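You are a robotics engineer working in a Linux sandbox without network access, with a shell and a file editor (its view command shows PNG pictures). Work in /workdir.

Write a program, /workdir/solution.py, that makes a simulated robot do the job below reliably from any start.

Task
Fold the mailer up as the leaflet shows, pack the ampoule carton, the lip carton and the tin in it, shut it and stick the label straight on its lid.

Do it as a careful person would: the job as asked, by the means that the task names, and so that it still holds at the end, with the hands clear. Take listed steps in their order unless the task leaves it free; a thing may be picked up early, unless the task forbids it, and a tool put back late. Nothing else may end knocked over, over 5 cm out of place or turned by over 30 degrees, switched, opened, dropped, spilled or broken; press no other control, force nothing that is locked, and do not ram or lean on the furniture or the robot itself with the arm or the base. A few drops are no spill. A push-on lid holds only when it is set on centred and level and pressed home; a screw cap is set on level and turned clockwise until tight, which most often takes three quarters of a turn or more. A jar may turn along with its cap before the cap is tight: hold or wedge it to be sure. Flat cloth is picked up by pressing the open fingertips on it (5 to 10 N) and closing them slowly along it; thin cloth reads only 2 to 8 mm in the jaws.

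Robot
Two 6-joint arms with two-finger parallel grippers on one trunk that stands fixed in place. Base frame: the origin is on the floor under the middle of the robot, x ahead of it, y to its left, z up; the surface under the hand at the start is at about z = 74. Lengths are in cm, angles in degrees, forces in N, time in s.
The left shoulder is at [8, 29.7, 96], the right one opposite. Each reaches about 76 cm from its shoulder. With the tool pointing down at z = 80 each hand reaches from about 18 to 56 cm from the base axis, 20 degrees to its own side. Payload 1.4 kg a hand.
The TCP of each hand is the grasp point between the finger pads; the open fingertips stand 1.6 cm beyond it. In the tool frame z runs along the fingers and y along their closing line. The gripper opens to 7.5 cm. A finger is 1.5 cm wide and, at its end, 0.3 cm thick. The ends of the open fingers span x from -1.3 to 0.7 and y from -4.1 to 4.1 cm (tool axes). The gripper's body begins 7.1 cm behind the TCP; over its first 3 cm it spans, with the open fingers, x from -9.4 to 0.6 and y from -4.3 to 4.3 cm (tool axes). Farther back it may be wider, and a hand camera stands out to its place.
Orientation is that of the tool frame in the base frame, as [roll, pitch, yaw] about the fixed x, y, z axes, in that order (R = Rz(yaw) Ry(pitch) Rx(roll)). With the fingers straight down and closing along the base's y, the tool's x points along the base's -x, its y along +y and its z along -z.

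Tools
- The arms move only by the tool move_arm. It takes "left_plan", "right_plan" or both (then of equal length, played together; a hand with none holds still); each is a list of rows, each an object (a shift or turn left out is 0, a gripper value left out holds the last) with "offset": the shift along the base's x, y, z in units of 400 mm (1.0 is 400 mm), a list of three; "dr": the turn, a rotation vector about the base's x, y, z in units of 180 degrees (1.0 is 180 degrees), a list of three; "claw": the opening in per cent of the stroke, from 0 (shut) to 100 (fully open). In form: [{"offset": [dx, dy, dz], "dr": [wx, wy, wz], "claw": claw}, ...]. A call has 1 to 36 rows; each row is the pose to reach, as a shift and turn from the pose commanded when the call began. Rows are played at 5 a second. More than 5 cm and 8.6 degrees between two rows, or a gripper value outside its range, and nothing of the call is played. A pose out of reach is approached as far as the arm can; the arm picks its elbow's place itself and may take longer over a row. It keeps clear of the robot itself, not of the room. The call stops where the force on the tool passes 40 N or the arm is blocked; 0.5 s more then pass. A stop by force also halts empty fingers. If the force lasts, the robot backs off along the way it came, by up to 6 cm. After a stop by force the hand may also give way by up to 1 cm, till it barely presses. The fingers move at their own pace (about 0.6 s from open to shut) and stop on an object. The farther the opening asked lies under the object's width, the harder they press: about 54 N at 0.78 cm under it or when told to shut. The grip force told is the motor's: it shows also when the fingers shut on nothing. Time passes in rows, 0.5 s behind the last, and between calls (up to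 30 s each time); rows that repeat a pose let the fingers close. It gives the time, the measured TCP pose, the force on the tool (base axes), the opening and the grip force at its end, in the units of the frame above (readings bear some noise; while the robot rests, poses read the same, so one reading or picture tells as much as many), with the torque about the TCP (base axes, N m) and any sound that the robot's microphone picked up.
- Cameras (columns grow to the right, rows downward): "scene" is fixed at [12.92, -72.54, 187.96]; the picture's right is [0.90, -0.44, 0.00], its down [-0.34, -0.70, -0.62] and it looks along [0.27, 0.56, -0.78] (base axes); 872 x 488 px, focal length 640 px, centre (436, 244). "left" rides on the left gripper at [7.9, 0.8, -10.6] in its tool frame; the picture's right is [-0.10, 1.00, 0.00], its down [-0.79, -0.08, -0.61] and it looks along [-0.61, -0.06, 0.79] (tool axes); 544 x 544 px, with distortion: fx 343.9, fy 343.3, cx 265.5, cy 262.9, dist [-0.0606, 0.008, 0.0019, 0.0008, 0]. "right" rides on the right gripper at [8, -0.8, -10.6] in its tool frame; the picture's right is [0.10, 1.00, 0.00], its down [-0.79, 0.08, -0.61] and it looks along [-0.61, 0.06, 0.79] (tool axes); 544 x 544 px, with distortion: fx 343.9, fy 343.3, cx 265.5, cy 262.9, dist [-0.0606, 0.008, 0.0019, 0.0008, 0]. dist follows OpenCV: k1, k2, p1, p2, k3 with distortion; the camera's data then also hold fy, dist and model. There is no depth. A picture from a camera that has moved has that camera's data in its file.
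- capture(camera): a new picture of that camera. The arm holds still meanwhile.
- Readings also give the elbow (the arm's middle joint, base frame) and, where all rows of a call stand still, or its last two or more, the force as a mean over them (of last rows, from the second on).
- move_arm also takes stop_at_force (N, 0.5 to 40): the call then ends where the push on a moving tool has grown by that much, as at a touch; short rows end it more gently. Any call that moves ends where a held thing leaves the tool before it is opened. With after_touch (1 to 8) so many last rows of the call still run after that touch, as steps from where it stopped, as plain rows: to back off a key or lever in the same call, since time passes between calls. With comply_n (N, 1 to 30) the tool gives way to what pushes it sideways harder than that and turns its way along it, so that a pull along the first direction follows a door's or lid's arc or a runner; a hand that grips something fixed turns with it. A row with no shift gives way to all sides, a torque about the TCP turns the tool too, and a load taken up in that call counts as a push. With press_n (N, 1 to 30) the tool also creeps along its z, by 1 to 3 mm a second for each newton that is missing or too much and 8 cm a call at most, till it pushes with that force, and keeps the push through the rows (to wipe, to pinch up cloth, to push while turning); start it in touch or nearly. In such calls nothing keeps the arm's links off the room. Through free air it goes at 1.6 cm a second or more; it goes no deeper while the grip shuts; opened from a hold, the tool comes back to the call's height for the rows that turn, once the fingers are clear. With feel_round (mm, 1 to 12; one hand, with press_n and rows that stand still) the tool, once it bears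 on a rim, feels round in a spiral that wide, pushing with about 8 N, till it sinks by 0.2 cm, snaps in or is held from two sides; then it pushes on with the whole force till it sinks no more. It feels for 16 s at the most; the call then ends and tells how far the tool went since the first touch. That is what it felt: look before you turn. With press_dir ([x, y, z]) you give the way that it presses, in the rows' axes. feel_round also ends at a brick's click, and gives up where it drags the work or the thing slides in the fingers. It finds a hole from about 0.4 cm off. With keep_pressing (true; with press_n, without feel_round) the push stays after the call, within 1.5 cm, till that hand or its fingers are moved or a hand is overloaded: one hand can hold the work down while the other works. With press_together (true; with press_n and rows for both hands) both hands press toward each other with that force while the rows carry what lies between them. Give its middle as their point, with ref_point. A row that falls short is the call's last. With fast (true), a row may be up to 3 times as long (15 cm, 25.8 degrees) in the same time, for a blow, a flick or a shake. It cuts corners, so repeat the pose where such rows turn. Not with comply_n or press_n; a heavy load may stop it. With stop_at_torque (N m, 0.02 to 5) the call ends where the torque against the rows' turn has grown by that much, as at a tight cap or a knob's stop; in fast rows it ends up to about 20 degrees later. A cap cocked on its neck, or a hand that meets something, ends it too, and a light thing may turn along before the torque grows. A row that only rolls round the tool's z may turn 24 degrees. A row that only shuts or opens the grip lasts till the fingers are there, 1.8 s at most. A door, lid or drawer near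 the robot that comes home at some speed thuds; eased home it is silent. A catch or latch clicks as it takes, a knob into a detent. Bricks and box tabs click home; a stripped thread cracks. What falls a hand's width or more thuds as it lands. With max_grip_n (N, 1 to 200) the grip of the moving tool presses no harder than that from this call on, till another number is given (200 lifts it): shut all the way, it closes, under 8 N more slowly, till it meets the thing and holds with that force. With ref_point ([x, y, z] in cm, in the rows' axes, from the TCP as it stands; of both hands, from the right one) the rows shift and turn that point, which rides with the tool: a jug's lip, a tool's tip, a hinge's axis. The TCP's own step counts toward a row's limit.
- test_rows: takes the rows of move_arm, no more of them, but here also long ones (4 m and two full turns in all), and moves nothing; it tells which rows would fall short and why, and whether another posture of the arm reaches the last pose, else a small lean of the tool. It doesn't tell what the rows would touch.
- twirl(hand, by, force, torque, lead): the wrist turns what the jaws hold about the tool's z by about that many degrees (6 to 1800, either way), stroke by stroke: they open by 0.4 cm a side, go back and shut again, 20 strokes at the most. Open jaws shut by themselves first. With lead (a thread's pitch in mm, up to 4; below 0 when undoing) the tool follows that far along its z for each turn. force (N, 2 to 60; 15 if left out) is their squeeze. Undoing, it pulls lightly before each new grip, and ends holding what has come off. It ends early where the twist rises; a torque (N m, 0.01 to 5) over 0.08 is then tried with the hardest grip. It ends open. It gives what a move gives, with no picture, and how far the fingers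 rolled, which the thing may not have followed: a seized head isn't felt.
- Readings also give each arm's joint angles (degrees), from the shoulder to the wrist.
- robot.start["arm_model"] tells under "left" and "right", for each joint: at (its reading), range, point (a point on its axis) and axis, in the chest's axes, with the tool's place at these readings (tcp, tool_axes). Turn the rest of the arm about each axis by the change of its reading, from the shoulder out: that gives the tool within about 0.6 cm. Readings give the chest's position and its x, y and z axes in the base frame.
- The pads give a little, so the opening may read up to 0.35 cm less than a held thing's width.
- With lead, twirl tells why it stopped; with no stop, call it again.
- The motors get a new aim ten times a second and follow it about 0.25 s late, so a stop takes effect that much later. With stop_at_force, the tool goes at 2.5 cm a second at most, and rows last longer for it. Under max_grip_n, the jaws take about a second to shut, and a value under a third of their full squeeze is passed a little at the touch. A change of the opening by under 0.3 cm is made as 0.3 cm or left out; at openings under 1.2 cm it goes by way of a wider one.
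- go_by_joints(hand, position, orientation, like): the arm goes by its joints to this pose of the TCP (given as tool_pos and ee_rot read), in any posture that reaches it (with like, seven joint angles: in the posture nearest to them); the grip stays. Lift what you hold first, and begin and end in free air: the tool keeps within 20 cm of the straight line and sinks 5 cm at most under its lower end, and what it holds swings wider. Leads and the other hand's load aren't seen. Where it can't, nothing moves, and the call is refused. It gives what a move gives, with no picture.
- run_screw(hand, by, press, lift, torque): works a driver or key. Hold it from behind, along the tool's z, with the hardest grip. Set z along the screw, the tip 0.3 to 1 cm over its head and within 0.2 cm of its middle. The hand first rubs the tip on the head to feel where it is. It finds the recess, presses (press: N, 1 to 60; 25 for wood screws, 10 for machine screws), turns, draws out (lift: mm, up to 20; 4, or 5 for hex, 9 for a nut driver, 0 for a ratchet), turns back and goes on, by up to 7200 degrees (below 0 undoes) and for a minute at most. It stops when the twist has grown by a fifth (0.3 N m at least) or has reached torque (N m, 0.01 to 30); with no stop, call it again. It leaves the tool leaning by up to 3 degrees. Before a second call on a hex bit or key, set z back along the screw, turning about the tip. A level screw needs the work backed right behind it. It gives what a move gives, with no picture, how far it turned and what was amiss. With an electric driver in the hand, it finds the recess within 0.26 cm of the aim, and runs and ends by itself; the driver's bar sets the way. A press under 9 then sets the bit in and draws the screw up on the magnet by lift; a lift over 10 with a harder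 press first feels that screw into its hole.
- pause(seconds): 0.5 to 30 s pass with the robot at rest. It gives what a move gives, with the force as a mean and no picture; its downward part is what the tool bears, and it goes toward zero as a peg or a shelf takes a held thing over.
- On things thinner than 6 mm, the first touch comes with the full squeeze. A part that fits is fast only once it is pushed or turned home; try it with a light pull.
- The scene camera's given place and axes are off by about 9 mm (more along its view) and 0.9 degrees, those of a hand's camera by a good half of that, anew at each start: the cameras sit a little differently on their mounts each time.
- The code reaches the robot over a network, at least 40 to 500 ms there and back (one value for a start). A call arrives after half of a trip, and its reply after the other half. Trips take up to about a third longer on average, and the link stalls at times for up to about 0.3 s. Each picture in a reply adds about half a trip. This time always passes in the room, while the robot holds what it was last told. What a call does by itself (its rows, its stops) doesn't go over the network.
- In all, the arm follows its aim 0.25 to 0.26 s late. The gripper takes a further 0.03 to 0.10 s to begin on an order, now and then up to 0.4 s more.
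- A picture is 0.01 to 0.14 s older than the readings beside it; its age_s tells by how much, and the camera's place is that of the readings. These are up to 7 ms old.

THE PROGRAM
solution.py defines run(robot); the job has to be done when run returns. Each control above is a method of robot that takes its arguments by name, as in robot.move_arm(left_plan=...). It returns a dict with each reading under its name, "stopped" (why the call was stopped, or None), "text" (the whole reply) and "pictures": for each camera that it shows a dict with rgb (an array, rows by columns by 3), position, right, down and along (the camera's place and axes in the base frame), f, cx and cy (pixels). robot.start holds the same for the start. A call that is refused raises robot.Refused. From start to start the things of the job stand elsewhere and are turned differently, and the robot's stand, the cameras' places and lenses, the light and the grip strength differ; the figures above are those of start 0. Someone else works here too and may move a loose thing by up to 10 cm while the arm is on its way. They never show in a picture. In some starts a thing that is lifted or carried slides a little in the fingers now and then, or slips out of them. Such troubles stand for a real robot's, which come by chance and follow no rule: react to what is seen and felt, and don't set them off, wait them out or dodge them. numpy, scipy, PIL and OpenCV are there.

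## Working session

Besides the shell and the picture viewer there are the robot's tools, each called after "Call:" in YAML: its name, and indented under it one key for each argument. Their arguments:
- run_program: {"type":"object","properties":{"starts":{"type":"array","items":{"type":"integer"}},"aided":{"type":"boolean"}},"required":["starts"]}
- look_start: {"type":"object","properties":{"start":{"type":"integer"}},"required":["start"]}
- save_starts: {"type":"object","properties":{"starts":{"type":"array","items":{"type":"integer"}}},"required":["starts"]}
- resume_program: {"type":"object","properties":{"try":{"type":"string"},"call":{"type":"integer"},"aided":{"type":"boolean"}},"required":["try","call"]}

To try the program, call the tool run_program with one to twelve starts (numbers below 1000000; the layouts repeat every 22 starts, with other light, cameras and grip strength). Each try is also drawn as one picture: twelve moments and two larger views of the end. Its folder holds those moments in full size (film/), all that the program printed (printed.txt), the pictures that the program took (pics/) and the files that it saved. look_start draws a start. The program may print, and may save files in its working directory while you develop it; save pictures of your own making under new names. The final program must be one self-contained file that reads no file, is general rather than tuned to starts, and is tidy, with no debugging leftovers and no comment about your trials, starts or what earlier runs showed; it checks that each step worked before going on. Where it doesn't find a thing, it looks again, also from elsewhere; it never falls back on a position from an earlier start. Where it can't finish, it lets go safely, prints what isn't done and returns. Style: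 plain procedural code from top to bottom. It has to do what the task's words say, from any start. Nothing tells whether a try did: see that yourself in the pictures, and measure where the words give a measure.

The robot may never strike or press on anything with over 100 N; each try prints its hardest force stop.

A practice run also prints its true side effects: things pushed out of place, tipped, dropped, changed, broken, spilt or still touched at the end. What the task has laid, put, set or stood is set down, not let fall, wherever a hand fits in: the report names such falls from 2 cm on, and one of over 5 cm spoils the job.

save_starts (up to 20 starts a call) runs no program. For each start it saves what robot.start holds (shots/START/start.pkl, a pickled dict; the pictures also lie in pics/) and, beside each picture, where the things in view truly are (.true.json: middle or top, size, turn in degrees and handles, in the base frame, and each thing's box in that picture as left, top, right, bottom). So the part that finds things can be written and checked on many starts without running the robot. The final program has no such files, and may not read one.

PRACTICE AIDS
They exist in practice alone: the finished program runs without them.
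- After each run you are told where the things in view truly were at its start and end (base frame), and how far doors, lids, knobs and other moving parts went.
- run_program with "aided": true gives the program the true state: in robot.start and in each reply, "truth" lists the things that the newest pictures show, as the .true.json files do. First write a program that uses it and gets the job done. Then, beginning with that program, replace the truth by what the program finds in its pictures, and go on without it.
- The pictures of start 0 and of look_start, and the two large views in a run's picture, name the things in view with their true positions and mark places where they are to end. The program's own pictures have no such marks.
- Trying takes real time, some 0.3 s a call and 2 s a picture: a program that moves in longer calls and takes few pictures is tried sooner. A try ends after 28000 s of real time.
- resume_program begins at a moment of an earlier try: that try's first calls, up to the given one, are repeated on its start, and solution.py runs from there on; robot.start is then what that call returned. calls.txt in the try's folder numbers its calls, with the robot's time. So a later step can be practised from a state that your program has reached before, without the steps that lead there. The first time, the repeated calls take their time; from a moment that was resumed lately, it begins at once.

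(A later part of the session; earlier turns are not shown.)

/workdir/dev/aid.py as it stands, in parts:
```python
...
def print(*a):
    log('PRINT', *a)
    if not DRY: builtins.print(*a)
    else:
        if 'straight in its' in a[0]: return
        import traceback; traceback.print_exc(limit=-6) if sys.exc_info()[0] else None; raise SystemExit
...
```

View /workdir/v/a.png

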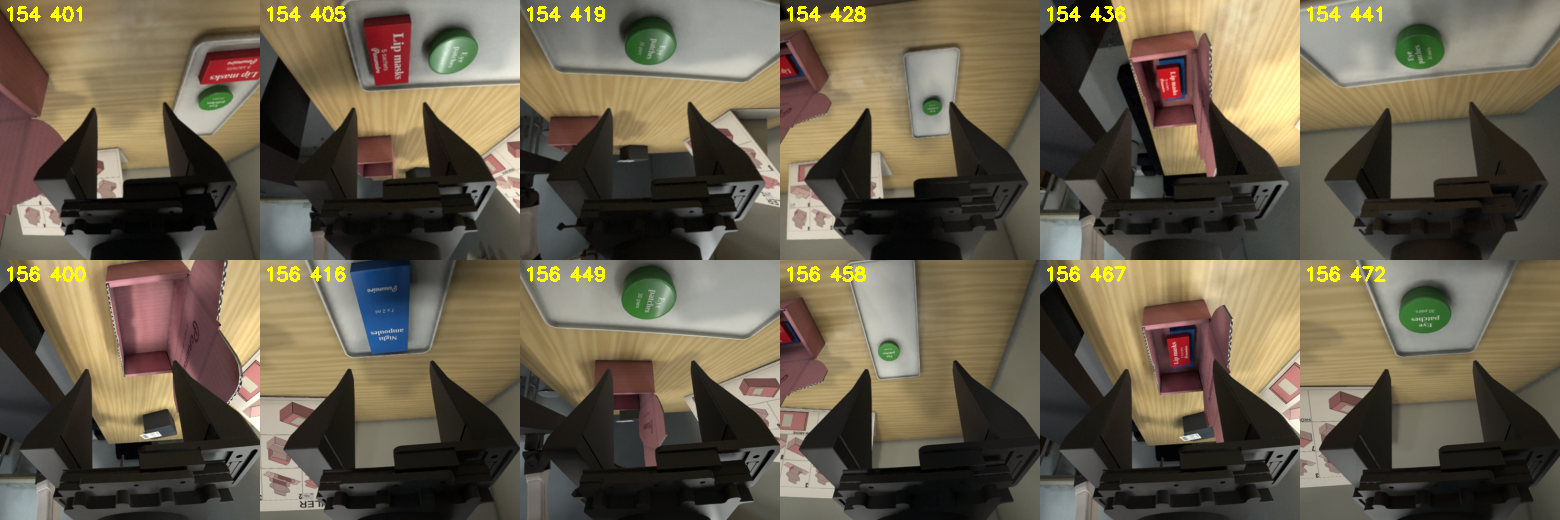

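```bash
cd /workdir && cmp solution.py runs/089_start157/solution.py && cmp solution.py runs/088_start136/solution.py && echo "same as tested"; grep -nE "open\(|pickle|truth|imwrite|imread|\.save|import |TODO|debug|\bstart [0-9]|\brun [0-9]|trial" solution.py; echo ---; grep -n "print(" solution.py; echo ---; grep -nE '^\s*#|"""' src/20_mailer.py src/30_vision.py src/35_look.py | cut -d: -f3- | cut -c1-130; echo ---; python3 - <<'E'
import ast,re
s=open('/workdir/solution.py').read(); t=ast.parse(s)
names=[n.name for n in t.body if isinstance(n,(ast.FunctionDef,ast.ClassDef))]+[x.id for n in t.body if isinstance(n,ast.Assign) for tg in n.targets for x in ast.walk(tg) if isinstance(x,ast.Name)]
print('unused:',[n for n in names if len(re.findall(r'\b'+n+r'\b',s))<2],'longest line',max(map(len,s.split('\n'))))
E
```

```text
same as tested
7:import re
8:from collections import namedtuple
9:from itertools import dropwhile, product
10:from types import SimpleNamespace
12:import cv2
13:import numpy as np
14:from scipy.optimize import least_squares
15:from scipy.spatial import cKDTree
16:from scipy.spatial.transform import Rotation
---
736:def without_print(view):
755:    card = without_print(view)
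1907:            print(f'Trying again, as {failure}.')
2384:        print('The label is not seen to lie straight in its place.')
2463:            print(f'Trying again, as {failure}.')
2477:            print(f'Stopped, as {failure}. Not done: {", ".join(what for what, *_ in STAGES[number:])}.')
2484:        print(f'The hands could not be drawn right back, as {failure}.')
---
# ---------------------------------------------------------------- the mailer
# A panel: the one it hangs on, a point of its hinge, the way it runs from there, and its flat outline.
    """For each panel the turn and shift that take its flat outline to its place on the mailer."""
    """Points of a thing's own frame in the base frame, for its pose (x, y, yaw) on the table."""
    """Tool axes on the mailer. At zero the fingers point down and close along u, with the camera in front.
    """
    """A waypoint on the mailer, mirrored for the left hand.
    """
    """How far the lowest corner of the shut fingers lies under the middle of their tips."""
# ---------------------------------------------------------------- choosing postures and routes
    """Points of all that stands on the table, with the mailer also in the given further states of folding."""
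    """The balls that the arm fills along these waypoints, truly and as commanded, with a berth round its wrist."""
    """For each step, an arm's least room to the table, the things on it, the robot's body and the other arm."""
    """A cost that grows as the waypoints near the joints' limits, a stretched arm, a strained wrist or a collision."""
    """The candidate with the least sum of a rough cost and a further one that takes long to work out, and that sum."""
    """The arguments for make whose waypoints are the least trouble, and that trouble. Earlier choices are preferred."""
    """Waypoints that lead from node to node evenly in all joints."""
    """Goes through free air by the most direct route that keeps clear."""
    """Brings both hands to their goals, the one first that the other is less in the way of."""
# ---------------------------------------------------------------- pictures
# The table's colour, as the logarithms of red and of blue over green.
    """Gains that make up for a camera's warm or cool cast and for dim light, from a picture that is mostly table."""
    """A hand camera's picture without distortion, with its pixels sorted by colour."""
    """Corrects the camera's given place by all that is known of the arm's error."""
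    """The camera's place and axes if the fingertips are shifted and turned by this much more."""
    """Pixels and depths."""
    """Which of these pixels lie in the picture and surely do not show the robot."""
    """How far a hand's camera sits from its given place, in tool axes, from the outline of the open fingertips."""
    """The card in a picture, without the small patches of its colour that lie on white, as on the leaflet."""
    """Adds the card's edges (pixels and outward normals) and a grid of pixels that show card or bare table."""
# ---------------------------------------------------------------- fitting the mailer to a picture
    """The flat blank as a map that holds the number of the panel at each place, or -1."""
    """Points round the panels: panel, place, direction along the rim, and the panel beyond if it is a hinge."""
    """The panels' axes and origins, and the camera's place in each panel's frame.
    """
    """After how many of its lengths each ray meets the card."""
    """The edges that the camera should see: pixels, outward normals, and how far they move outward with the state."""
    """For each edge seen: how far it lies outside its partner on the model, its weight, and the partner's moves."""
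    """The card that is seen outside the model and the table that is seen inside it, as a share of the card seen."""
    """Moves the model's edges onto the picture's, from coarse to fine. Doubts are covariances."""
# ---------------------------------------------------------------- following the mailer
# What is estimated together: the errors of both arms and the mailer's pose. S.doubt is its covariance.
    """How the error of fingertips that read like this, and the mailer's pose, depend on what is estimated."""
    """The joints may be off by degrees, but the resting fingertips only by millimetres."""
    """Fits the mailer from each of these poses, and then from each guess at a fold."""
    """Takes a fit over into the estimates, if it explains its picture."""
    """Takes a picture and brings the mailer's pose and folds up to date.
    """
# ---------------------------------------------------------------- finding the other things
# Length, width and height, in the order of packing.
# How far ahead of its own middle the feeder holds the label out.
    """The outlines of the patches in a mask, largest first."""
    """How many pixels each of these lies outside the convex hull of the corners."""
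    """The points of a patch's outline that may be a convex body's own, not those of print, glare or what hides it."""
    """How many pixels each of these lies off a convex body's outline. The body's sides may be too dark to tell."""
    """The pose on the table of a convex body with this outline, and the share of a whole outline that bears it out.
    """
    """The label is a white rectangle at the feeder's height, with the dark feeder round it. It faces the robot."""
    """The feeder is the grey block under the label."""
    """The pose of one of the goods, told by its colour, or None. Glare may part it in two."""
# ---------------------------------------------------------------- looking over the table
# The table as a grid of square centimetres.
# Where the hands look from: place of the right hand, and its lean, forward tilt, yaw and spin.
    """Finds the table's front edge, the places where something stands on it, and the room round them."""
    """Poses round the middle of the card in a picture, in all turns."""
    """Searches these views for the mailer, and for the angles of unsure folds. Tells whether it was found.
    """
    """Looks over the table from several places. This also tells how far the hands and their cameras are off."""
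---
unused: ['run'] longest line 120
```

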